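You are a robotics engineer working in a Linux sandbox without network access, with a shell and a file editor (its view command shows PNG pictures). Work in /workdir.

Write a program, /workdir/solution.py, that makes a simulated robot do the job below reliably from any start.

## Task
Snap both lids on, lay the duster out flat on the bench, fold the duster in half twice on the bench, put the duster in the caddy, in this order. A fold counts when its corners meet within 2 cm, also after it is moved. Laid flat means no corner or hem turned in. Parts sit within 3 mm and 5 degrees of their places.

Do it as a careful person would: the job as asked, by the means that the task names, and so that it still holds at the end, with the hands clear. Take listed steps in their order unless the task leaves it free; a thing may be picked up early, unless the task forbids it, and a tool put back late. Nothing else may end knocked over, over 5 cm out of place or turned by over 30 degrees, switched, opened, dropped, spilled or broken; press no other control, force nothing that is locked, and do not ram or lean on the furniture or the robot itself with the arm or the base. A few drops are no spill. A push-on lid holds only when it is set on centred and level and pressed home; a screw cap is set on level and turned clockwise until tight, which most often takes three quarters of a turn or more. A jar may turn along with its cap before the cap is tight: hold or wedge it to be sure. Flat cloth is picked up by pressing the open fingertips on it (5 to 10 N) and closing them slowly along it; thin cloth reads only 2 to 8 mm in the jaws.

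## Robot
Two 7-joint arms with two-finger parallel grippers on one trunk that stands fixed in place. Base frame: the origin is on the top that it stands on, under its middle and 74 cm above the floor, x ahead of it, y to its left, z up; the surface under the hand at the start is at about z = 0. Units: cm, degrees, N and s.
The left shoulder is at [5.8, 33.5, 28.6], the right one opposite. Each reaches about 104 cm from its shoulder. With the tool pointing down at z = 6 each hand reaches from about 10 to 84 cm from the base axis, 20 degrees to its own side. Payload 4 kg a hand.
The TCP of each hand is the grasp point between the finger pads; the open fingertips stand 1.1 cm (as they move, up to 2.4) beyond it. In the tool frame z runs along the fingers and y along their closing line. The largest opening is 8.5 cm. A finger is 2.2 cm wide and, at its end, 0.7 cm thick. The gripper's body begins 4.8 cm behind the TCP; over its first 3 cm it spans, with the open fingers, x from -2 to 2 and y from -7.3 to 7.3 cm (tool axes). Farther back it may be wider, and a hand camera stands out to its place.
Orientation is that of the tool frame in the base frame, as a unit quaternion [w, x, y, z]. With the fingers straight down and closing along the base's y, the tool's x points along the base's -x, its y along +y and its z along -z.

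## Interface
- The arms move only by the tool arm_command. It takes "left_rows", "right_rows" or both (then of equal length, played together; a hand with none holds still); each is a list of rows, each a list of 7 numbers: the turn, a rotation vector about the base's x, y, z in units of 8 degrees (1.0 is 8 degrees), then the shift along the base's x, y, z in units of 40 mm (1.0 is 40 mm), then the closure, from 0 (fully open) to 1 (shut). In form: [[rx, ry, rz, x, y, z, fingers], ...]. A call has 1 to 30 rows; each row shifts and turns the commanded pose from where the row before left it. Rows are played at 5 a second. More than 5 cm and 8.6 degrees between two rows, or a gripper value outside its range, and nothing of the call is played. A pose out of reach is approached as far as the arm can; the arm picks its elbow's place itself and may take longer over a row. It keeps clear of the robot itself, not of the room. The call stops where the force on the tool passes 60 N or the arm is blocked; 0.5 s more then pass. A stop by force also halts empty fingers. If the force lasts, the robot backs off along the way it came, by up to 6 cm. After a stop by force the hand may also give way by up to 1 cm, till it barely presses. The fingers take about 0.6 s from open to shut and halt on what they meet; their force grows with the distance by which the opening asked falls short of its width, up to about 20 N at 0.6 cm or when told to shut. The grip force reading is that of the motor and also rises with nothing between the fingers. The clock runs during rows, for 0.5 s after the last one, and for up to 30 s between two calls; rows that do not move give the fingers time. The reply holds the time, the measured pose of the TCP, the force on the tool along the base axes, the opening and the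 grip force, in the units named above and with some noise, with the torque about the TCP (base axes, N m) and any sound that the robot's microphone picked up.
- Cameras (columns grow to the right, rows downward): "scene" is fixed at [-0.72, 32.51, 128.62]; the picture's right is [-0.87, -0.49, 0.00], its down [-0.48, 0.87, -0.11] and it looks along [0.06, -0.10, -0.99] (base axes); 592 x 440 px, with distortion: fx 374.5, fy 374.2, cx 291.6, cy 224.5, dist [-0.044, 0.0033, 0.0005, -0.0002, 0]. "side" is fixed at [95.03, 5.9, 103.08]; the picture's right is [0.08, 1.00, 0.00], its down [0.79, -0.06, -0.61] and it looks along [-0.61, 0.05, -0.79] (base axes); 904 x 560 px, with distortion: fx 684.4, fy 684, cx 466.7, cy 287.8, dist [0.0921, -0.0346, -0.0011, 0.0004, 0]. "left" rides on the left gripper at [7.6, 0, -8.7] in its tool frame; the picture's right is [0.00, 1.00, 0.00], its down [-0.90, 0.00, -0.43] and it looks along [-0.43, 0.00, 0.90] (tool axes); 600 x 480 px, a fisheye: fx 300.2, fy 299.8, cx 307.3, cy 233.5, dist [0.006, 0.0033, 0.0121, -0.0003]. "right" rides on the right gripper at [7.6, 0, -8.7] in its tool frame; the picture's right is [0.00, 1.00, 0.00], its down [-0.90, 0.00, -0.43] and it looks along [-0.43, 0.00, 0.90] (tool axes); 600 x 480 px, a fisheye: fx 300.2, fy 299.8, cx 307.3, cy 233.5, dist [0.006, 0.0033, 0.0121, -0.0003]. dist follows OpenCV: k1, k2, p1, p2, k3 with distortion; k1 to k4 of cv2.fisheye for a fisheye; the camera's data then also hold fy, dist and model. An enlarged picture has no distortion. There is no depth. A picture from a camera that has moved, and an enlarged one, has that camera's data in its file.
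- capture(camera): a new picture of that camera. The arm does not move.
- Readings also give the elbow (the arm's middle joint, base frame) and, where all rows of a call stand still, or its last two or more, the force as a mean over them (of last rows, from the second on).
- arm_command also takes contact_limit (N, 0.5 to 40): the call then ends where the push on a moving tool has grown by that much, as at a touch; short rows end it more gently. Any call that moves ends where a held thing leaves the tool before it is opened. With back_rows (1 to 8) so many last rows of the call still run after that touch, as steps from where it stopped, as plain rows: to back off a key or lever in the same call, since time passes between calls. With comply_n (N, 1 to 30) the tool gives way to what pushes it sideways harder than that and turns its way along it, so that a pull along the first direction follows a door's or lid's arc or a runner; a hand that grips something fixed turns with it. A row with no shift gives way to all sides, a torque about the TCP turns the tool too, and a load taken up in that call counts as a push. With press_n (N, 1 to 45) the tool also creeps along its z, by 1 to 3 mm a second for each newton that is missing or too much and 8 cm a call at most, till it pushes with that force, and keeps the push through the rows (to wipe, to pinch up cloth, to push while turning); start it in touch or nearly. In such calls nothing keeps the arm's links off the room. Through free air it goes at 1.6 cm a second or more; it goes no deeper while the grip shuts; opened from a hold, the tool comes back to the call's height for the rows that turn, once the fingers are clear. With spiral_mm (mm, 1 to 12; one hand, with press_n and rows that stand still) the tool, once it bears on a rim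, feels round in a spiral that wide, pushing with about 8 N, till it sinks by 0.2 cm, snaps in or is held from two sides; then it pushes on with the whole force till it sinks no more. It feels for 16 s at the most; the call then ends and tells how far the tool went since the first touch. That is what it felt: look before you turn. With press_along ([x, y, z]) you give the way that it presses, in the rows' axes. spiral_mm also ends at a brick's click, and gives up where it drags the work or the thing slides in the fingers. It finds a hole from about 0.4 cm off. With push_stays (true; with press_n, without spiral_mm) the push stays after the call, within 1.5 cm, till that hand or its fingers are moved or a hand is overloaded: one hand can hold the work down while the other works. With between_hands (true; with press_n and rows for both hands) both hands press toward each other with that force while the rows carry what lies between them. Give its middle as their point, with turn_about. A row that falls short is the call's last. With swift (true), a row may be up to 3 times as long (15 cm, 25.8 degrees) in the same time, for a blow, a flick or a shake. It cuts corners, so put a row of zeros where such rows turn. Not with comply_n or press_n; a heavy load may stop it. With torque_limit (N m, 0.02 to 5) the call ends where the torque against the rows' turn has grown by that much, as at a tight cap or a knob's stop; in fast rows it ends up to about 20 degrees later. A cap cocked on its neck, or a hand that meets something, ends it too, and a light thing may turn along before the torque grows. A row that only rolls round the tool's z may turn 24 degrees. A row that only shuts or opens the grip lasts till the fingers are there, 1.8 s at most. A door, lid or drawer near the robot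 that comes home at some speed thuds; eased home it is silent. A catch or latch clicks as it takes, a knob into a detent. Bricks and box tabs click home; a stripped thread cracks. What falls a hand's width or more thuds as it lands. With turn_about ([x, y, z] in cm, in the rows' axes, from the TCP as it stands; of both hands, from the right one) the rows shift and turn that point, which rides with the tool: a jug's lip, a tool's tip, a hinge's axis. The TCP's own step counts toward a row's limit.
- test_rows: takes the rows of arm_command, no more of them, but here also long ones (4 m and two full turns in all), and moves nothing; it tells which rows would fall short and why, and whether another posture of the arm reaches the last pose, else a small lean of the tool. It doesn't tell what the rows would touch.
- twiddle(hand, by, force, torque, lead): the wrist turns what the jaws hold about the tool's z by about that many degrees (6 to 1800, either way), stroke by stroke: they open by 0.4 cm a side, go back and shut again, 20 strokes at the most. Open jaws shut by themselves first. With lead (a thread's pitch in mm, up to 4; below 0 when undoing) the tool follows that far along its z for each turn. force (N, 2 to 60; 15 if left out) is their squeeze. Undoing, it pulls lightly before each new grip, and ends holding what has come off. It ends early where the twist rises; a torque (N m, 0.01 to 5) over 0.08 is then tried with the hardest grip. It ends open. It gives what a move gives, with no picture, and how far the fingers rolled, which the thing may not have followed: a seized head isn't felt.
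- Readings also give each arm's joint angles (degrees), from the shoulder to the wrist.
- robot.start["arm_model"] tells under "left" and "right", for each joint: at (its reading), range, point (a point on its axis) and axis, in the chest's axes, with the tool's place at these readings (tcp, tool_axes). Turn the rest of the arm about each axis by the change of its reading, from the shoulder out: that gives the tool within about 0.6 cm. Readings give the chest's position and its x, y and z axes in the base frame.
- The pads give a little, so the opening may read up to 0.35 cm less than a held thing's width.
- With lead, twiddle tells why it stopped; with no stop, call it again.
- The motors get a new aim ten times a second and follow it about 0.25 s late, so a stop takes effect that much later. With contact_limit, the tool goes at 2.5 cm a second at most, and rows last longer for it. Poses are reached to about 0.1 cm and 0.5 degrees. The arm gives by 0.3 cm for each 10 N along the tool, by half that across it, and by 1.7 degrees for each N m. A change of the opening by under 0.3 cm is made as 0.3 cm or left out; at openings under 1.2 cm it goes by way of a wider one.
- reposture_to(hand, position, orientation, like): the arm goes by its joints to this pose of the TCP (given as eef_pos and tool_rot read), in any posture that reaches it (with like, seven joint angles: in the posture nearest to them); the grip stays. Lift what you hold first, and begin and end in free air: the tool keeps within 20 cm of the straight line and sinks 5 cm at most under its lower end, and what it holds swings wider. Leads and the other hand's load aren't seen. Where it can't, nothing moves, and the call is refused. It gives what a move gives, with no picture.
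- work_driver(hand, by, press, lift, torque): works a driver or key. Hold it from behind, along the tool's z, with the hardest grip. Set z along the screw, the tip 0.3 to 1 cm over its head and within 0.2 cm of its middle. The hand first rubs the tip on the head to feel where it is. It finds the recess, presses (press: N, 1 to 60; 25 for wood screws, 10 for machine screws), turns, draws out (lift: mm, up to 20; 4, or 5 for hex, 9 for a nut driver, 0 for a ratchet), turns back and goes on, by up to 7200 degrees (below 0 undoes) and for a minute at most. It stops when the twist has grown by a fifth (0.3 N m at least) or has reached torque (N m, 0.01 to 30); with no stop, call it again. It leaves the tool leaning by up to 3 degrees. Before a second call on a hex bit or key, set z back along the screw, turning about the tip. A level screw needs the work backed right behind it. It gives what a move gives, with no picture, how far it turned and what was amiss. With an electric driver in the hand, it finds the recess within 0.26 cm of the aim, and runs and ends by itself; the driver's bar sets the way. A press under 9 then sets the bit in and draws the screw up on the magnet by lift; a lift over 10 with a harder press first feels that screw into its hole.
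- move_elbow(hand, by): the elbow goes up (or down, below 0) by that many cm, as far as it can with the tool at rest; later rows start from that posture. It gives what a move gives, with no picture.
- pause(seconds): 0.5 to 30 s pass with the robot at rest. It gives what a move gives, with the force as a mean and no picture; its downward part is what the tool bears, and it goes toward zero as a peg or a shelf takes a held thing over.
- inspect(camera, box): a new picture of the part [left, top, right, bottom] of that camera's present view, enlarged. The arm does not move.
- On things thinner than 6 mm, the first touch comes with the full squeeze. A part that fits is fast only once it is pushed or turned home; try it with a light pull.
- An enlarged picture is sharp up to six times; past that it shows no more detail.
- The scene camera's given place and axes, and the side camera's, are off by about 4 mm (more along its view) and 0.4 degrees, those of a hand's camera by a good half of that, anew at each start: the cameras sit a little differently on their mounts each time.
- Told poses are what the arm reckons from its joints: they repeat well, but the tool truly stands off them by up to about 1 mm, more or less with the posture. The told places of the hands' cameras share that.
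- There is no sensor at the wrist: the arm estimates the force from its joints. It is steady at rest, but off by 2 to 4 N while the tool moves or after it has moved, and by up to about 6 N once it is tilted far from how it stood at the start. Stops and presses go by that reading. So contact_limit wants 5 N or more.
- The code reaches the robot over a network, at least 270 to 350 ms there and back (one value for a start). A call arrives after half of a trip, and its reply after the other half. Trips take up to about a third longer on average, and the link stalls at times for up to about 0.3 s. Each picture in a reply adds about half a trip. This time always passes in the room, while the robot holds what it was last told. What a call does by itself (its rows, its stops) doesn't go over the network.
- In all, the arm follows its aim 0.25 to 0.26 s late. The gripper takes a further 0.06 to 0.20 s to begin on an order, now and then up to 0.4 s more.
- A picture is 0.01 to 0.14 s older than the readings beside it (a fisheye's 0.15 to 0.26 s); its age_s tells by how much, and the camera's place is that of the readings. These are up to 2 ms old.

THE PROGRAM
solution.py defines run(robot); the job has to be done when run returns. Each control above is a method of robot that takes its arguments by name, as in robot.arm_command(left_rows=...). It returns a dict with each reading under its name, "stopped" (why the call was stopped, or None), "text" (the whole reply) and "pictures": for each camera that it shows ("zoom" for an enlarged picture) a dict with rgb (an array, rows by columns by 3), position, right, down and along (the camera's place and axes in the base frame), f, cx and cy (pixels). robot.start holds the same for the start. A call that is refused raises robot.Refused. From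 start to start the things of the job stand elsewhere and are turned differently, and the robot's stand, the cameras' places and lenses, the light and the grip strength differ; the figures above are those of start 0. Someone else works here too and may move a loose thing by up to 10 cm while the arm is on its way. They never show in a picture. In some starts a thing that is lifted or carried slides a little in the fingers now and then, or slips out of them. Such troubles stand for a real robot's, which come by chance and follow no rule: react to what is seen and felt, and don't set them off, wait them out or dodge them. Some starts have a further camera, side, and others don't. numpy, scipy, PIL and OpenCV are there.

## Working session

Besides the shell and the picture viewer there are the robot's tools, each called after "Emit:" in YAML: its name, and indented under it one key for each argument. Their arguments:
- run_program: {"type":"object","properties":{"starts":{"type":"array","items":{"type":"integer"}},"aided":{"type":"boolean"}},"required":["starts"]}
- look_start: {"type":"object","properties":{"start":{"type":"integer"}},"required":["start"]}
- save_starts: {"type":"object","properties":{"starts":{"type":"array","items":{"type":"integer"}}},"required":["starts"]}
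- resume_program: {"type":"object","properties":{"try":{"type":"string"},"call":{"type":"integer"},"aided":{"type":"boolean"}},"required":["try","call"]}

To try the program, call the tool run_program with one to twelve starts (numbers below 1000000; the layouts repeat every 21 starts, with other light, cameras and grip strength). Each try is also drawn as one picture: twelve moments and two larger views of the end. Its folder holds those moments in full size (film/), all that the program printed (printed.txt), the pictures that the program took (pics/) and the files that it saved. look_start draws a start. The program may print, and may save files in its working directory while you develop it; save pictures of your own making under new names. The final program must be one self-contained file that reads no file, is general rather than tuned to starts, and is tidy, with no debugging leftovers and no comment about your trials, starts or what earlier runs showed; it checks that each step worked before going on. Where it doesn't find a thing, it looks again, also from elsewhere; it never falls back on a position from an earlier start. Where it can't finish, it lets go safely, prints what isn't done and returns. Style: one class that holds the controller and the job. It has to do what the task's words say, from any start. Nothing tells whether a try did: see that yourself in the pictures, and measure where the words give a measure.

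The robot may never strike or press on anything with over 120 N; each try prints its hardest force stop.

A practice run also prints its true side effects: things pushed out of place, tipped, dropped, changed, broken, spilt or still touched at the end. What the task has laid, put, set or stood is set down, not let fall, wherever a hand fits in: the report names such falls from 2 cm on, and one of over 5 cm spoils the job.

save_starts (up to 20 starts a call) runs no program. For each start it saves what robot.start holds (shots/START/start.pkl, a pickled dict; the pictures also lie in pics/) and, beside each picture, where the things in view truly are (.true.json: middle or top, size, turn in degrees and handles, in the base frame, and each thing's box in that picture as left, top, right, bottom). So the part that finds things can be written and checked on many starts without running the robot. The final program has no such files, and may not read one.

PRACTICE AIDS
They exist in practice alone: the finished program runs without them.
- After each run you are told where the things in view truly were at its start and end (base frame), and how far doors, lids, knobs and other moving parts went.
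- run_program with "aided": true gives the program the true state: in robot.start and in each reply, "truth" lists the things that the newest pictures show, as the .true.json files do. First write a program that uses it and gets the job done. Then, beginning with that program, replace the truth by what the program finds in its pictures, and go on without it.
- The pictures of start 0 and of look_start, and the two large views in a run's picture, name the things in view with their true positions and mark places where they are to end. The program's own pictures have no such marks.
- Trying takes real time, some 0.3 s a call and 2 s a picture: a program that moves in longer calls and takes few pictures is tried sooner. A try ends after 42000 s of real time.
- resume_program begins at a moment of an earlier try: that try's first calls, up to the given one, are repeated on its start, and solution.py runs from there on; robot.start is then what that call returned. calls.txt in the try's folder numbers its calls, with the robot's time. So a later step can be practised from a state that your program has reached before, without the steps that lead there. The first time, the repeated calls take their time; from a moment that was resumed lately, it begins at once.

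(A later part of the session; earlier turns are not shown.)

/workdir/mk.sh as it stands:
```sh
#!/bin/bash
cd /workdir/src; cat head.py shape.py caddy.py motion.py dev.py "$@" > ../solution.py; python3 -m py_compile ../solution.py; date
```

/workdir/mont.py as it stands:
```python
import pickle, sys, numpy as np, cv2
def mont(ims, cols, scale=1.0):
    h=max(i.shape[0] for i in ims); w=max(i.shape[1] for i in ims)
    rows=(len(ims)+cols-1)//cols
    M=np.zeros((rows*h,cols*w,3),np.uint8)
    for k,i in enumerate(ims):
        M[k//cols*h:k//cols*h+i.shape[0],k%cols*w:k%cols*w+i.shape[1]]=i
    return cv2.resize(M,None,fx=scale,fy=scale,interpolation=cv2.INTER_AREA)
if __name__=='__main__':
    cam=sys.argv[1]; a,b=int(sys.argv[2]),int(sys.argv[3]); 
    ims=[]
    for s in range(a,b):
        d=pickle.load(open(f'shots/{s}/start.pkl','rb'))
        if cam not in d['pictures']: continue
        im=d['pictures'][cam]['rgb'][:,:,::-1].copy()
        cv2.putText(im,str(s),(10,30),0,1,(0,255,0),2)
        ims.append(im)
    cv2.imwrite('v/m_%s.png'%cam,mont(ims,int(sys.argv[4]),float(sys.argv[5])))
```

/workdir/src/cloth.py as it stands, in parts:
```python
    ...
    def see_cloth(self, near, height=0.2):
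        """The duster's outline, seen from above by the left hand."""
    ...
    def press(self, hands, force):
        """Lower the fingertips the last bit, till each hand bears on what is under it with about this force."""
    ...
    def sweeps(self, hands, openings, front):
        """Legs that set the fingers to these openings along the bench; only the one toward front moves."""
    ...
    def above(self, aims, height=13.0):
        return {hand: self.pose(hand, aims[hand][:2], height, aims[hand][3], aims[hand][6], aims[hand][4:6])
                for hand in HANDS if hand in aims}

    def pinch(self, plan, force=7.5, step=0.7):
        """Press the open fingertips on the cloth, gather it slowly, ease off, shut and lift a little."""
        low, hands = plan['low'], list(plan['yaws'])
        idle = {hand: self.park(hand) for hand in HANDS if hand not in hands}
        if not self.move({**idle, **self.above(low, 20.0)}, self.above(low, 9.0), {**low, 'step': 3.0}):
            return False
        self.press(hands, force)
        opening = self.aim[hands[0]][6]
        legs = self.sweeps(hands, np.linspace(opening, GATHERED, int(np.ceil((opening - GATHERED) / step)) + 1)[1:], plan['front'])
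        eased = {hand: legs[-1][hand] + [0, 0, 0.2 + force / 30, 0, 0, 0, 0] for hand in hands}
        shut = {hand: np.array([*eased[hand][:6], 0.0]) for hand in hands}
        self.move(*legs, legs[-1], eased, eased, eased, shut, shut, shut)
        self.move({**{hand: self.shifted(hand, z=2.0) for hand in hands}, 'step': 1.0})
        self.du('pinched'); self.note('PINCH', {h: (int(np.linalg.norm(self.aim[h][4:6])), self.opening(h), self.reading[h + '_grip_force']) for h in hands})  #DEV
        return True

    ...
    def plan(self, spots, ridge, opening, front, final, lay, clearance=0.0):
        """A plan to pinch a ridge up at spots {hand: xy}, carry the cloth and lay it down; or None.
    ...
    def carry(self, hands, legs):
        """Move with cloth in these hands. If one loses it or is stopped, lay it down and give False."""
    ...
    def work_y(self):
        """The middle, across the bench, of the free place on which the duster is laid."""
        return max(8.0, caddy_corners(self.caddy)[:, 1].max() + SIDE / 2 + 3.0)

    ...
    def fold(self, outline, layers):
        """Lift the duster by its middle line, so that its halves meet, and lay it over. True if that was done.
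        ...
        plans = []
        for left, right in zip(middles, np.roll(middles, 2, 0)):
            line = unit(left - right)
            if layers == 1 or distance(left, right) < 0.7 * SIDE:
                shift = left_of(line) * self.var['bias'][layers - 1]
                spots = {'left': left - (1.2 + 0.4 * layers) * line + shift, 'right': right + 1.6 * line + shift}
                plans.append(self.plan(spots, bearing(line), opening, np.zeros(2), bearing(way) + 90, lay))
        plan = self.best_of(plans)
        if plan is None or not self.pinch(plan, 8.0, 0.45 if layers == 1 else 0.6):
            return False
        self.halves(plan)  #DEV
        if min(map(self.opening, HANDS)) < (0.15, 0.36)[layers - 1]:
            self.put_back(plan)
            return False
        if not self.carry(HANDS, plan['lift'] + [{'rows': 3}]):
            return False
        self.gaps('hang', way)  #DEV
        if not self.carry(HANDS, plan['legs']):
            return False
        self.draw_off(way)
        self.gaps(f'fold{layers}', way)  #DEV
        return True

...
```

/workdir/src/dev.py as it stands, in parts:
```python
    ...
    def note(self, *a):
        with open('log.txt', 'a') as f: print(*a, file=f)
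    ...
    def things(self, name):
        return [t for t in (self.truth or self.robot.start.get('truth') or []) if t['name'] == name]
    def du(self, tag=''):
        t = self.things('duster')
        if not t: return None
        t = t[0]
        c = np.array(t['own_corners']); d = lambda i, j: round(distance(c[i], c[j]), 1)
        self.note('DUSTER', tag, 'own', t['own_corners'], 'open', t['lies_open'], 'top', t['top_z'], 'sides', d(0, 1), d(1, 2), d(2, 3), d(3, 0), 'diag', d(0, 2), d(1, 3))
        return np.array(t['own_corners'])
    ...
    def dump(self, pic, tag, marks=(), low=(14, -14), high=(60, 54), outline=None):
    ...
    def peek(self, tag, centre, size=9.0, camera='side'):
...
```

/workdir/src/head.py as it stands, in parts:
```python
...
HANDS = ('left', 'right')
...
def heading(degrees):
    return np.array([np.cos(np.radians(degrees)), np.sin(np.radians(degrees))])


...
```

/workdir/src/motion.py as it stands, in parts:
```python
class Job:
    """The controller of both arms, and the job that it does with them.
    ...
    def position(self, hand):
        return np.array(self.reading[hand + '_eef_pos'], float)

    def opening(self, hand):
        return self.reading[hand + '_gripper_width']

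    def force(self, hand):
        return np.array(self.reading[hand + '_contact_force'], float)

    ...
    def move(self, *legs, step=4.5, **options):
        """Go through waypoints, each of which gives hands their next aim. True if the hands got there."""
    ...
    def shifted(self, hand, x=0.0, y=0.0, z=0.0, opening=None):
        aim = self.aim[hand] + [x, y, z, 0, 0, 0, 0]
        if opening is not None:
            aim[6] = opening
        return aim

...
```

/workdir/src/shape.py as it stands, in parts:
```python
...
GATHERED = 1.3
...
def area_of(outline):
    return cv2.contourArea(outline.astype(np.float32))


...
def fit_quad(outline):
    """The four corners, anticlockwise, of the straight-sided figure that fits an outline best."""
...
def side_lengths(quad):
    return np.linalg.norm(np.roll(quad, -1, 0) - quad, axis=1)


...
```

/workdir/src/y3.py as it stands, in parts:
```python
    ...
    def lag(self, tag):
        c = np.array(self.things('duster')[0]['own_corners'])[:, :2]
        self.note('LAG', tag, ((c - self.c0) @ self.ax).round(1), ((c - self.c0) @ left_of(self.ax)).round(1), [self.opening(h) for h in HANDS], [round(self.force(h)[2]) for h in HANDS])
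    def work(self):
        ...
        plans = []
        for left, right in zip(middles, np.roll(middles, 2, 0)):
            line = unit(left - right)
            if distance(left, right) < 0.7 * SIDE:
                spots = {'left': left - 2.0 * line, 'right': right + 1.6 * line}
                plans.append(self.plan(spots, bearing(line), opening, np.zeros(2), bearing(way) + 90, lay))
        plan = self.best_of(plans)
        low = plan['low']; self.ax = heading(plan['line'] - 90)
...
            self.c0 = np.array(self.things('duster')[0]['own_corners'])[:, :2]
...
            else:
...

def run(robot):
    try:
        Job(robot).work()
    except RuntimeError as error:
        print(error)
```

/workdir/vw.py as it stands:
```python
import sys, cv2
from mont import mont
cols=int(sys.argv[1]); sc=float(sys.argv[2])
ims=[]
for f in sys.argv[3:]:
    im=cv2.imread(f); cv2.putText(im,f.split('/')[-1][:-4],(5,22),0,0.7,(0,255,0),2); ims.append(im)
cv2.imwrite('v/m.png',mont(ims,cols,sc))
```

View /workdir/v/m.png

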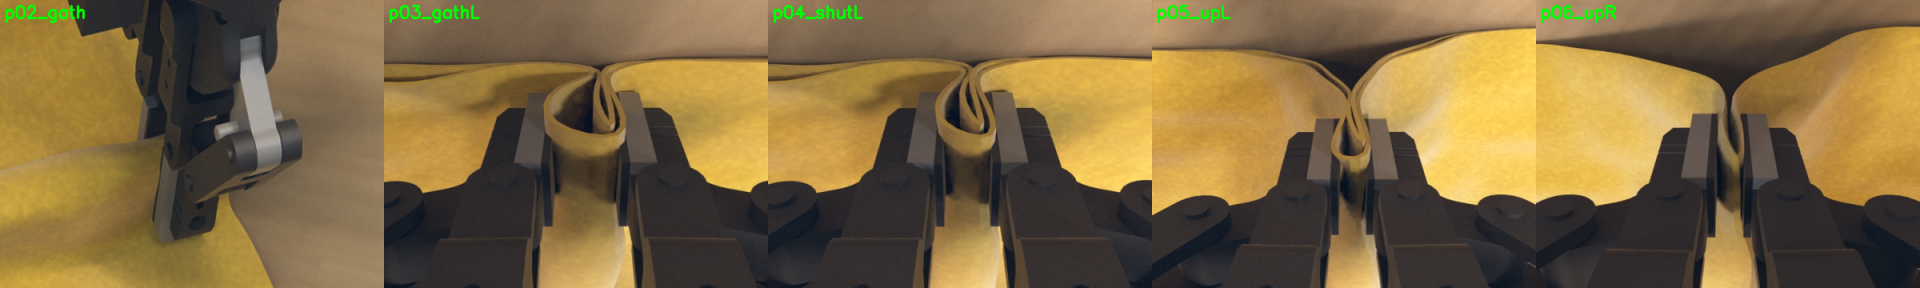

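```bash
cd /workdir && python3 - <<'EOF'
s=open('src/y3.py').read()
a=s.index("        self.move(self.above(low, 20.0)")
b=s.index("def run(robot)")
s=s[:a]+'''        self.move(self.above(low, 20.0))
        for off, mode in ((0, 'std'), (4, 'std'), (-4, 'std'), (0, 'soft'), (4, 'soft'), (-4, 'soft')):
            lo = {h: low[h] + [*(off * self.ax), 0, 0, 0, 0, 0] for h in HANDS}
            self.move(self.above(lo, 7.0), {**lo, 'step': 3.0})
            self.press(HANDS, 8.0)
            self.c0 = np.array(self.things('duster')[0]['own_corners'])[:, :2]
            legs = self.sweeps(HANDS, np.linspace(8.0, GATHERED, 13)[1:], plan['front'])
            self.move(*legs, legs[-1]); self.lag(f'{mode}{off} gathered')
            self.peek(f'g{off}', self.position('left') - [0, 0, 1], 4.0, 'left')
            eased = {h: self.shifted(h, z=0.47) for h in HANDS}; shut = {h: self.shifted(h, z=0.47, opening=0.0) for h in HANDS}
            if mode == 'std': self.move(eased, eased, eased, shut, shut, shut)
            else:
                shut = {h: self.shifted(h, z=0.15, opening=0.0) for h in HANDS}
                self.move(shut, shut, shut)
            self.lag('shut'); self.note('LAG grip', [self.reading[h + '_grip_force'] for h in HANDS])
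            self.move({**{h: self.shifted(h, z=5.0) for h in HANDS}, 'step': 1.0}); self.lag('up5')
            self.peek(f'u{off}', self.position('left') - [0, 0, 1], 4.0, 'left')
            self.move({**{h: self.shifted(h, z=-5.35 if mode == 'std' else -5.05) for h in HANDS}, 'step': 1.5})
            legs = self.sweeps(HANDS, np.linspace(1.3, 8.5, 7), plan['front'])
            self.move(*legs, legs[-1], {h: legs[-1][h] + [0, 0, 3, 0, 0, 0, 0] for h in HANDS}); self.lag('back')

'''+s[b:]
open('src/y3.py','w').write(s)
EOF
./mk.sh cloth.py y3.py
```

```text
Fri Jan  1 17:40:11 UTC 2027
```

Emit:
resume_program:
  try: "015_start13"
  call: 92
  aided: true

```text
start 13: the program ran to its end; ended at 397 s after 85 calls; force stops 0; side effects: none; picture: runs/032_start13/film.png
truly, at the start (base frame, cm): pot lid middle [38.2, -43.3, 3.0], turned 165.0 degrees; pot lid middle [17.8, -37.7, 3.0], turned 165.0 degrees; duster middle [23.6, -5.3, 2.1], its own corners [[27.3, 0.0, 0.1], [33.7, -6.8, 0.1], [17.6, -1.9, 1.5], [13.8, -1.8, 0.1]], 19% lying open; bench top [16.5, 25.0, 0.0], turned -90.0 degrees; caddy top [31.8, -26.4, 0.6], turned -15.0 degrees; caddy middle [30.9, -29.9, 2.3], turned 165.0 degrees; yellow plug middle [35.8, 65.5, 2.1], turned 90.0 degrees
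truly, at the end (base frame, cm): pot lid middle [38.2, -43.3, 3.0], turned 165.0 degrees; pot lid middle [17.8, -37.7, 3.0], turned 165.0 degrees; duster middle [36.7, 16.1, 1.1], its own corners [[34.4, 21.7, 0.1], [25.7, 17.9, 0.6], [40.4, 26.9, 0.1], [39.0, 25.8, 0.1]], 28% lying open; bench top [16.5, 25.0, 0.0], turned -90.0 degrees; caddy top [31.8, -26.4, 0.6], turned -15.0 degrees; caddy middle [30.9, -29.9, 2.3], turned 165.0 degrees
```

```bash
cd /workdir && d=$(ls -d runs/*_start13 | tail -1); echo $d; grep LAG $d/log.txt;  python3 vw.py 6 0.6 $d/p[01]*.png
```

```text
runs/032_start13
LAG std0 gathered [ 3.3  3.6 -3.4 -3.3] [ 0.  -0.   0.2  0.2] [1.21, 1.23] [8, 6]
LAG shut [ 3.3  3.6 -3.4 -3.3] [ 0.  -0.   0.2  0.2] [0.48, 0.35] [0, 1]
LAG grip [12.6, 40.1]
LAG up5 [ 5.2  5.4 -5.3 -5.3] [0.2 0.1 0.2 0.3] [0.48, 0.35] [-1, -1]
LAG back [ 2.8  3.  -1.6 -1.6] [1.1 0.7 0.6 0.7] [8.51, 8.47] [-2, 0]
LAG std4 gathered [ 0.2  0.1 -3.2 -3.4] [-2.  -2.1  0.2  0. ] [1.28, 1.21] [10, 6]
LAG shut [ 0.2  0.1 -4.7 -3.1] [-2.  -2.1  0.6 -0. ] [0.4, 0.48] [2, 0]
LAG grip [39.4, 40.0]
LAG up5 [ 1.6  1.4 -8.5 -7.2] [-2.4 -2.6  1.   0.3] [0.4, 0.48] [-1, 0]
LAG back [-1.1 -1.2 -0.1 -3.9] [-1.1 -1.2 -0.7 -0. ] [8.51, 8.47] [-1, 1]
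LAG std-4 gathered [ 3.2  3.4 -3.1 -0.4] [0.4 0.2 0.8 0.4] [1.21, 1.23] [8, 10]
LAG shut [ 4.3  3.7 -3.1 -0.2] [0.6 0.1 0.8 0.4] [0.44, 0.4] [1, 3]
LAG grip [13.8, 9.8]
LAG up5 [ 7.1  6.7 -4.3 -0.9] [ 0.4 -0.2  1.4  0.6] [0.44, 0.4] [-1, 0]
LAG back [10.9  6.4 -1.7  1.4] [2.2 2.4 1.  0.4] [8.51, 8.51] [-1, 1]
LAG soft0 gathered [ 2.1  2.9 -3.3 -2.9] [ 0.1 -0.3  0.3  0.2] [1.47, 1.17] [8, 6]
LAG shut [ 2.3  3.3 -4.  -2.8] [ 0.1 -0.4  0.6  0.1] [0.73, 0.53] [6, 4]
LAG grip [26.4, 39.8]
LAG up5 [ 3.   6.3 -5.6 -4.3] [ 0.1 -0.3  0.7 -0. ] [0.73, 0.53] [-1, 0]
LAG back [ 4.3  3.1 -0.2 -1. ] [-0.3 -0.3  0.  -0.3] [8.47, 8.47] [0, 1]
LAG soft4 gathered [ 2.3  3.1 -2.6 -2.2] [-0.1  0.2 -0.1  0. ] [1.47, 1.21] [14, 6]
LAG shut [ 3.5  3.5 -3.  -2.7] [-0.3  0.4 -0.2 -0.1] [0.79, 0.59] [9, 5]
LAG grip [22.2, 14.3]
LAG up5 [ 2.4  3.5 -5.8 -5.1] [-0.1  1.2  0.   0. ] [0.79, 0.48] [-1, -1]
LAG back [ 3.  -1.  -1.1 -0.7] [-0.6  0.5 -0.  -0.2] [8.51, 8.51] [-1, 1]
LAG soft-4 gathered [-2.7  0.9 -2.6 -2.6] [ 0.1 -1.8  1.3  1.2] [1.32, 1.17] [10, 7]
LAG shut [-2.6 -0.  -2.6 -2.6] [-0.  -1.2  1.3  1.2] [0.44, 0.2] [6, 5]
LAG grip [9.4, 2.7]
LAG up5 [-2.7  0.1 -2.6 -2.6] [-0.1 -1.1  1.3  1.1] [0.4, 0.2] [-2, -1]
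LAG back [-0.8 -0.8 -1.1 -1.1] [-0.5 -0.5  0.9  0.7] [8.47, 8.47] [-1, 0]
```

View /workdir/v/m.png

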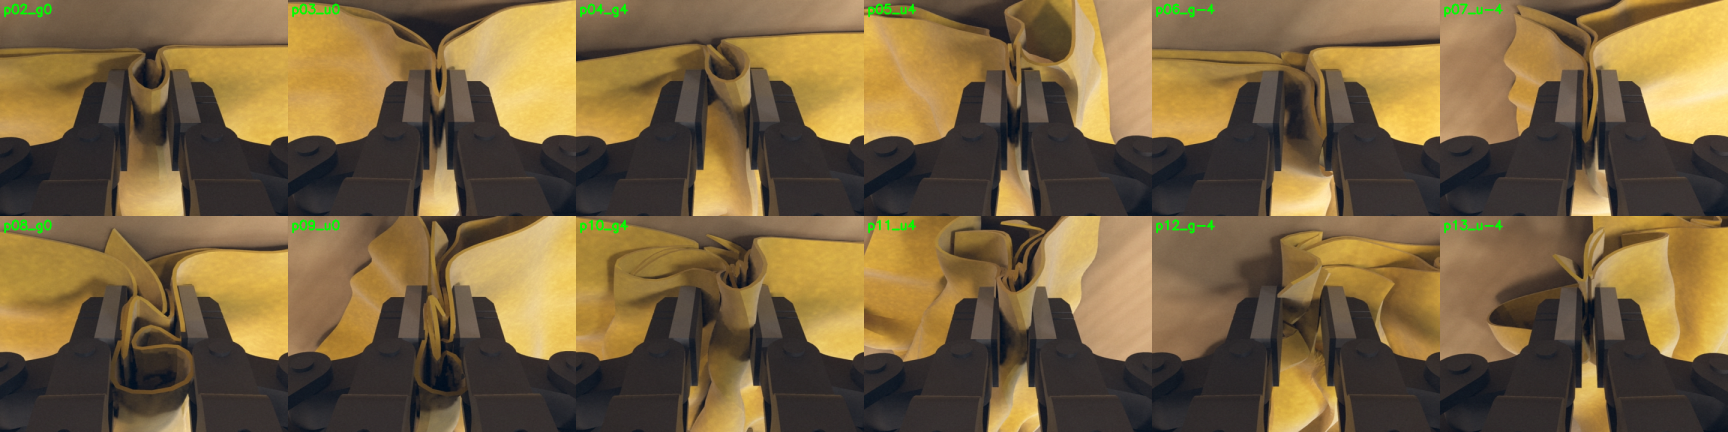

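```bash
cd /workdir && python3 - <<'EOF'
s=open('src/cloth.py').read()
old=s[s.index("        eased = {hand: legs[-1][hand] + [0, 0, 0.2 + force"):s.index("        self.move({**{hand: self.shifted(hand, z=2.0)")]
new='''        self.move(*legs, {'rows': 2})
        self.lag('gathered', plan)  #DEV
        eased = {hand: self.shifted(hand, z=0.2 + force / 30) for hand in hands}
        shut = {hand: np.array([*eased[hand][:6], 0.0]) for hand in hands}
        self.move(eased, eased, eased, shut, shut, shut)
        self.lag('shut', plan)  #DEV
'''
s=s.replace(old,new)
s=s.replace("        self.press(hands, force)\n        opening = self.aim","        self.press(hands, force)\n        self.lag(None, plan)  #DEV\n        opening = self.aim")
s=s.replace("not self.pinch(plan, 8.0, 0.45 if layers == 1 else 0.6)","not self.pinch(plan, self.var['ff'], 0.4)")
open('src/cloth.py','w').write(s)
d=open('src/dev.py').read()
d+='''    lagging = False
    def lag(self, tag, plan):
        if not self.lagging or not self.things('duster'): return
        c = np.array(self.things('duster')[0]['own_corners'])[:, :2]; ax = heading(plan['line'] - 90)
        if tag is None: self.c0 = c; return
        self.note('LAG', tag, ((c - self.c0) @ ax).round(1), [self.opening(h) for h in HANDS], [round(self.force(h)[2]) for h in HANDS])
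'''
open('src/dev.py','w').write(d)
open('src/y2.py','w').write('''
    var = dict(bias=(0.4, 0.0), ff=13.0)
    lagging = True
    def work(self):
        self.truth = self.robot.start['truth']
        self.caddy = np.array([35., -25, 0]); self.front_edge = 55.5
        self.outline = self.see_cloth(np.array([37., 10]), 0.3)
        self.du('strip')
        ok = self.fold(self.outline, 2)
        self.outline = self.see_cloth(np.array([37.0, self.work_y()]), 0.5); self.dump(self.seen, 'fold2', outline=self.outline)
        self.note('SIDES', ok, side_lengths(fit_quad(self.outline)).round(1), 'area', round(area_of(self.outline)))

def run(robot):
    try:
        Job(robot).work()
    except RuntimeError as error:
        print(error)
''')
EOF
./mk.sh cloth.py y2.py; for s in 4 12; do grep -B2 '^SIDES' runs/029_start$s/log.txt | head -2 | cut -c1-40; done; awk '$0~/ 29[0-9]\.| 30[0-2]\./' runs/029_start4/calls.txt | cut -c1-100 | head; awk '$0~/ 47[2-9]\.| 48[0-3]\./' runs/029_start12/calls.txt | cut -c1-100 | head
```

```text
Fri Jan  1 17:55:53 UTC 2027
GAPS fold1 along [-0.1  0.1  0.4 -0.4] a
  . t=295.6 (965s) L [37.4, 11.0, 35.0] 
GAPS fold1 along [ 0.1  0.1  0.1 -0.2] a
  . t=476.9 (1509s) L [37.4, 14.5, 34.9]
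111 290.6 s arm_command
112 292.2 s arm_command
113 295.6 s arm_command
114 296.0 s capture
115 296.6 s test_rows
116 301.9 s arm_command
174 473.5 s arm_command
175 476.9 s arm_command
176 477.2 s capture
177 477.9 s test_rows
178 483.3 s arm_command
```

Emit:
resume_program:
  try: "029_start4"
  call: 113
  aided: true

```text
start 4: the program ran to its end; ended at 339 s after 17 calls; force stops 0; side effects: none; picture: runs/033_start4/film.png
truly, at the start (base frame, cm): pot lid middle [38.3, -11.5, 3.0], turned -72.0 degrees; pot lid middle [44.8, -31.7, 3.0], turned -72.0 degrees; duster middle [32.8, 6.6, 1.9], its own corners [[38.2, 8.0, 0.7], [41.5, 0.3, 0.4], [32.2, 10.9, 4.3], [24.5, 13.1, 0.4]], 21% lying open; bench top [16.5, 35.0, 0.0], turned -90.0 degrees; caddy top [27.7, -26.1, 0.6], turned 108.0 degrees; yellow plug middle [35.8, 75.5, 2.1], turned 90.0 degrees; yellow lead middle [45.3, 79.3, 1.7]; caddy middle [31.1, -25.0, 2.3], turned -72.0 degrees; yellow plug middle [35.8, 83.0, 2.1], turned 90.0 degrees; red plug middle [35.8, 87.5, 2.1], turned 90.0 degrees; red lead middle [45.3, 91.2, 1.7]
truly, at the end (base frame, cm): pot lid middle [38.3, -11.5, 3.0], turned -72.0 degrees; pot lid middle [44.8, -31.7, 3.0], turned -72.0 degrees; duster middle [38.1, 8.6, 0.6], its own corners [[29.0, 15.0, 0.4], [30.8, 15.2, 0.1], [31.5, 15.8, 0.1], [30.9, 15.4, 0.3]], 26% lying open; bench top [16.5, 35.0, 0.0], turned -90.0 degrees; caddy top [27.7, -26.1, 0.6], turned 108.0 degrees; caddy middle [31.1, -25.0, 2.3], turned -72.0 degrees
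```

Emit:
resume_program:
  try: "029_start12"
  call: 175
  aided: true

```text
start 12: the program ran to its end; ended at 515 s after 17 calls; force stops 0; side effects: none; picture: runs/034_start12/film.png
truly, at the start (base frame, cm): pot lid middle [39.5, -37.0, 3.0], turned 159.0 degrees; pot lid middle [19.7, -29.4, 3.0], turned 159.0 degrees; duster middle [26.7, 4.8, 2.4], its own corners [[30.7, 8.7, 0.1], [35.9, 2.5, 0.1], [22.3, 7.9, 5.1], [17.0, 8.1, 0.4]], 19% lying open; bench top [16.5, 35.0, 0.0], turned -90.0 degrees; caddy top [34.8, -19.5, 0.6], turned -21.0 degrees; yellow plug middle [35.8, 75.5, 2.1], turned 90.0 degrees; yellow lead middle [45.3, 79.3, 1.7]; yellow plug middle [35.8, 83.0, 2.1], turned 90.0 degrees
truly, at the end (base frame, cm): pot lid middle [39.5, -37.0, 3.0], turned 159.0 degrees; pot lid middle [19.7, -29.4, 3.0], turned 159.0 degrees; duster middle [38.7, 8.7, 0.8], its own corners [[35.0, 17.1, 0.7], [31.5, 14.8, 0.1], [27.8, 13.2, 0.7], [30.4, 15.9, 0.1]], 28% lying open; bench top [16.5, 35.0, 0.0], turned -90.0 degrees; caddy top [34.8, -19.5, 0.6], turned -21.0 degrees; caddy middle [33.5, -22.9, 2.3], turned 159.0 degrees
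```

Emit:
resume_program:
  try: "015_start13"
  call: 92
  aided: true

```text
start 13: the program ran to its end; ended at 290 s after 18 calls; force stops 0; side effects: none; picture: runs/035_start13/film.png
truly, at the start (base frame, cm): pot lid middle [38.2, -43.3, 3.0], turned 165.0 degrees; pot lid middle [17.8, -37.7, 3.0], turned 165.0 degrees; duster middle [23.6, -5.3, 2.1], its own corners [[27.3, 0.0, 0.1], [33.7, -6.8, 0.1], [17.6, -1.9, 1.5], [13.8, -1.8, 0.1]], 19% lying open; bench top [16.5, 25.0, 0.0], turned -90.0 degrees; caddy top [31.8, -26.4, 0.6], turned -15.0 degrees; caddy middle [30.9, -29.9, 2.3], turned 165.0 degrees; yellow plug middle [35.8, 65.5, 2.1], turned 90.0 degrees
truly, at the end (base frame, cm): pot lid middle [38.2, -43.3, 3.0], turned 165.0 degrees; pot lid middle [17.8, -37.7, 3.0], turned 165.0 degrees; duster middle [38.1, 8.7, 0.5], its own corners [[27.7, 12.9, 0.5], [30.6, 16.1, 0.1], [32.6, 16.6, 0.1], [31.0, 16.2, 0.1]], 28% lying open; bench top [16.5, 25.0, 0.0], turned -90.0 degrees; caddy top [31.8, -26.4, 0.6], turned -15.0 degrees; caddy middle [30.9, -29.9, 2.3], turned 165.0 degrees
```

```bash
cd /workdir; for d in $(ls -d runs/03[345]*); do echo $d; grep -E '^(LAG|PINCH|HALVES|GAPS|SIDES|SLIP)' $d/log.txt | cut -c1-150; done
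```

```text
runs/033_start4
LAG gathered [ 3.  -2.8 -3.2  3. ] [1.25, 1.25] [14, 14]
LAG shut [ 3.  -2.8 -3.3  3. ] [0.41, 0.48] [0, 4]
PINCH {'left': (6, 0.41, 35.4), 'right': (5, 0.43, 9.3)}
HALVES [-13.2  11.7  12.1 -12. ]
GAPS hang along [-1.6  1.3  2.1 -1.7] across [-0.4  0.2  0.2  0.1] z [1.2 2.7 2.9 3.6] top 18.2 max 4.1
GAPS fold2 along [-1.5  0.3  1.   0.4] across [-0.3 -0.2  0.5  0.1] z [0.4 0.1 0.1 0.3] top 2.3 max 2.6
SIDES True [16.4 15.4 15.6 17.2] area 258
runs/034_start12
LAG gathered [-4.5 -2.4  2.4  3.4] [1.2, 1.2] [12, 9]
LAG shut [-5.5 -2.7  2.5  3.5] [0.4, 0.44] [0, 6]
PINCH {'left': (6, 0.4, 23.0), 'right': (6, 0.36, 22.8)}
HALVES [  9.5  12.  -13.6 -12.3]
GAPS hang along [ 1.1  0.6  0.  -1.9] across [ 1.9  0.  -2.2  0.2] z [4.7 2.3 0.1 2.5] top 18.2 max 6.3
GAPS fold2 along [ 3.8  0.3 -3.4 -0.8] across [ 1.9 -0.4 -2.1  0.7] z [0.7 0.1 0.7 0.1] top 3.0 max 8.2
SIDES True [16.  15.3 16.9 19.2] area 276
runs/035_start13
LAG gathered [ 3.4  3.5 -3.5 -3.3] [1.32, 1.28] [10, 12]
LAG shut [ 3.4  3.5 -3.3 -3.1] [0.48, 0.48] [0, 5]
PINCH {'left': (6, 0.44, 4.5), 'right': (6, 0.48, 6.9)}
HALVES [-12.4 -12.2  12.2  12. ]
GAPS hang along [-0.7 -1.8  1.2  1.1] across [-2.2  0.6  0.9  0.7] z [0.1 2.9 2.7 2.5] top 18.3 max 4.5
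GAPS fold2 along [-2.8  0.1  2.1  0.5] across [-2.5  0.7  1.2  0.8] z [0.5 0.1 0.1 0.1] top 1.9 max 6.2
SIDES True [16.3 15.4 15.5 18.7] area 261
```

```bash
cd /workdir && python3 - <<'EOF'
d=open('src/dev.py').read()
d=d.replace("""        if tag is None: self.c0 = c; return
""","""        for h in HANDS: self.peek(f'{tag}{h[0]}', self.position(h) - [0, 0, 1.5], 5.5, h)
        if tag is None: self.c0 = c; return
""")
open('src/dev.py','w').write(d)
s=open('src/cloth.py').read()
s=s.replace("""        if not self.carry(HANDS, plan['lift'] + [{'rows': 3}]):
            return False
""","""        if self.lagging:  #DEV
            for k in range(3): self.move({**{h: self.shifted(h, z=4.0) for h in HANDS}, 'step': 2.0}); self.lag(f'up{k}', plan); self.du()  #DEV
            self.peek('side', np.mean([self.position(h) for h in HANDS], 0) - [0, 0, 6], 13.0); plan['lift'] = plan['lift'][1:]  #DEV
        if not self.carry(HANDS, plan['lift'] + [{'rows': 3}]):
            return False
""")
open('src/cloth.py','w').write(s)
EOF
./mk.sh cloth.py y2.py
```

```text
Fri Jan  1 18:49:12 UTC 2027
```

Emit:
resume_program:
  try: "029_start12"
  call: 175
  aided: true

```text
start 12: the program ran to its end; ended at 529 s after 46 calls; force stops 0; side effects: none; picture: runs/036_start12/film.png
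truly, at the start (base frame, cm): pot lid middle [39.5, -37.0, 3.0], turned 159.0 degrees; pot lid middle [19.7, -29.4, 3.0], turned 159.0 degrees; duster middle [26.7, 4.8, 2.4], its own corners [[30.7, 8.7, 0.1], [35.9, 2.5, 0.1], [22.3, 7.9, 5.1], [17.0, 8.1, 0.4]], 19% lying open; bench top [16.5, 35.0, 0.0], turned -90.0 degrees; caddy top [34.8, -19.5, 0.6], turned -21.0 degrees; yellow plug middle [35.8, 75.5, 2.1], turned 90.0 degrees; yellow lead middle [45.3, 79.3, 1.7]; yellow plug middle [35.8, 83.0, 2.1], turned 90.0 degrees
truly, at the end (base frame, cm): pot lid middle [39.5, -37.0, 3.0], turned 159.0 degrees; pot lid middle [19.7, -29.4, 3.0], turned 159.0 degrees; duster middle [38.2, 9.0, 0.7], its own corners [[32.4, 17.0, 0.4], [30.8, 15.6, 0.1], [28.7, 15.0, 0.4], [30.4, 16.4, 0.5]], 26% lying open; bench top [16.5, 35.0, 0.0], turned -90.0 degrees; caddy top [34.8, -19.5, 0.6], turned -21.0 degrees; caddy middle [33.5, -22.9, 2.3], turned 159.0 degrees
```

Emit:
resume_program:
  try: "015_start13"
  call: 92
  aided: true

```text
start 13: the program ran to its end; ended at 302 s after 47 calls; force stops 0; side effects: none; picture: runs/037_start13/film.png
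truly, at the start (base frame, cm): pot lid middle [38.2, -43.3, 3.0], turned 165.0 degrees; pot lid middle [17.8, -37.7, 3.0], turned 165.0 degrees; duster middle [23.6, -5.3, 2.1], its own corners [[27.3, 0.0, 0.1], [33.7, -6.8, 0.1], [17.6, -1.9, 1.5], [13.8, -1.8, 0.1]], 19% lying open; bench top [16.5, 25.0, 0.0], turned -90.0 degrees; caddy top [31.8, -26.4, 0.6], turned -15.0 degrees; caddy middle [30.9, -29.9, 2.3], turned 165.0 degrees; yellow plug middle [35.8, 65.5, 2.1], turned 90.0 degrees
truly, at the end (base frame, cm): pot lid middle [38.2, -43.3, 3.0], turned 165.0 degrees; pot lid middle [17.8, -37.7, 3.0], turned 165.0 degrees; duster middle [38.2, 9.1, 0.5], its own corners [[30.6, 16.2, 0.4], [30.8, 16.2, 0.6], [31.8, 16.7, 0.1], [30.8, 16.4, 0.1]], 25% lying open; bench top [16.5, 25.0, 0.0], turned -90.0 degrees; caddy top [31.8, -26.4, 0.6], turned -15.0 degrees; caddy middle [30.9, -29.9, 2.3], turned 165.0 degrees
```

```bash
cd /workdir; for d in $(ls -d runs/03[67]*); do echo $d; grep -E '^(LAG|PINCH|HALVES|GAPS|SIDES|SLIP)' $d/log.txt | cut -c1-150; done; python3 vw.py 7 0.58 runs/036*/p*l.png runs/036*/p*side.png runs/036*/p*r.png runs/036*/v*fold2.png runs/037*/p*l.png runs/037*/p*side.png runs/037*/p*r.png runs/037*/v*fold2.png
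```

```text
runs/036_start12
LAG gathered [-3.7 -3.   3.2  3.2] [1.2, 1.24] [11, 10]
LAG shut [-5.5 -3.1  3.1  3.1] [0.44, 0.4] [1, 5]
PINCH {'left': (6, 0.44, 22.9), 'right': (6, 0.36, 22.7)}
HALVES [  9.7  11.9 -13.  -12.5]
LAG up0 [-8.4 -6.3  5.8  5.9] [0.44, 0.36] [-1, 0]
LAG up1 [-13.4 -11.3   9.8   9.8] [0.44, 0.36] [-2, 0]
LAG up2 [-13.9 -14.1  16.1  13.5] [0.44, 0.36] [-2, -1]
GAPS hang along [ 1.3  0.8 -0.4 -1.7] across [ 0.9 -0.5 -1.1  0.6] z [3.7 2.8 0.9 3. ] top 18.3 max 3.8
GAPS fold2 along [ 1.8  0.2 -1.9 -0.2] across [ 1.  -0.4 -1.   0.4] z [0.4 0.1 0.4 0.5] top 3.0 max 4.2
SIDES True [16.9 15.9 16.  17.6] area 271
runs/037_start13
LAG gathered [ 3.4  3.5 -3.3 -3.2] [1.28, 1.23] [10, 12]
LAG shut [ 3.4  3.7 -3.2 -3.1] [0.44, 0.44] [2, 4]
PINCH {'left': (6, 0.44, 39.6), 'right': (6, 0.44, 9.0)}
HALVES [-11.9 -11.6  12.3  12.2]
LAG up0 [ 6.5  6.8 -6.2 -6.1] [0.44, 0.44] [-1, 0]
LAG up1 [ 10.8  10.9 -10.4 -10.6] [0.44, 0.44] [0, -1]
LAG up2 [ 14.4  13.5 -14.2 -14. ] [0.44, 0.44] [-1, -1]
GAPS hang along [-1.1 -1.2  1.3  1.1] across [-0.1 -0.1  0.3 -0.1] z [2.8 3.  2.9 2.5] top 18.3 max 2.5
GAPS fold2 along [-0.4 -0.2  0.8 -0.2] across [-0.2 -0.2  0.3  0. ] z [0.4 0.6 0.1 0.1] top 2.3 max 1.3
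SIDES True [15.8 15.4 15.2 15.4] area 238
```

View /workdir/v/m.png

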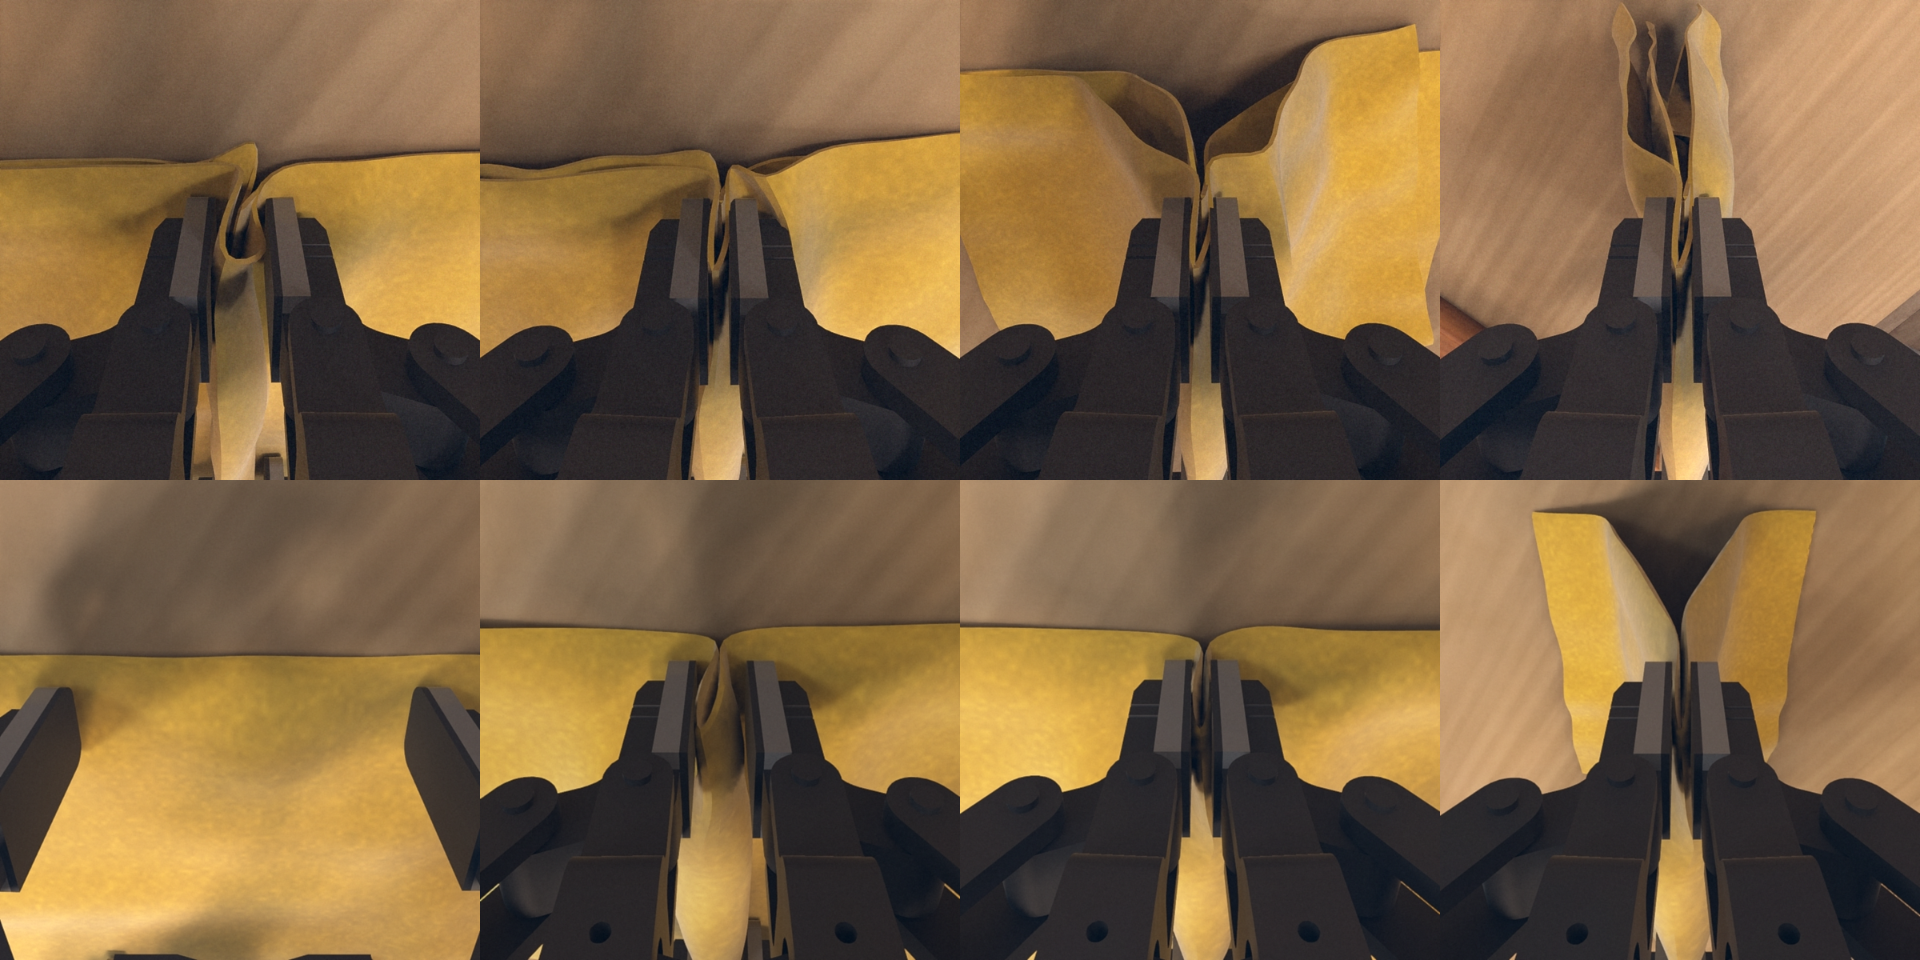

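```bash
cd /workdir; ls runs/036_start12/pics | head -40; python3 - <<'EOF'
import cv2,glob
from mont import mont
fs=sorted(glob.glob('runs/036_start12/pics/*zoom*.png'))
print([(f.split('/')[-1],cv2.imread(f).shape) for f in fs[:3]])
ims=[cv2.imread(fs[i]) for i in (2,4,6,10)]
fs=sorted(glob.glob('runs/037_start13/pics/*zoom*.png'))
ims+=[cv2.imread(fs[i]) for i in (2,4,6,10)]
ims=[cv2.resize(i,(480,int(480*i.shape[0]/i.shape[1]))) for i in ims]
cv2.imwrite('v/m.png',mont(ims,4,1.0))
EOF
```

```text
217_left.json
217_left.png
224_left.json
224_left.png
225_zoom.json
225_zoom.png
226_right.json
226_right.png
227_zoom.json
227_zoom.png
229_left.json
229_left.png
230_zoom.json
230_zoom.png
231_right.json
231_right.png
232_zoom.json
232_zoom.png
235_left.json
235_left.png
236_zoom.json
236_zoom.png
237_right.json
237_right.png
238_zoom.json
238_zoom.png
241_left.json
241_left.png
242_zoom.json
242_zoom.png
243_right.json
243_right.png
244_zoom.json
244_zoom.png
246_left.json
246_left.png
247_zoom.json
247_zoom.png
248_right.json
248_right.png
[('225_zoom.png', (600, 600, 3)), ('227_zoom.png', (600, 600, 3)), ('230_zoom.png', (600, 600, 3))]
```

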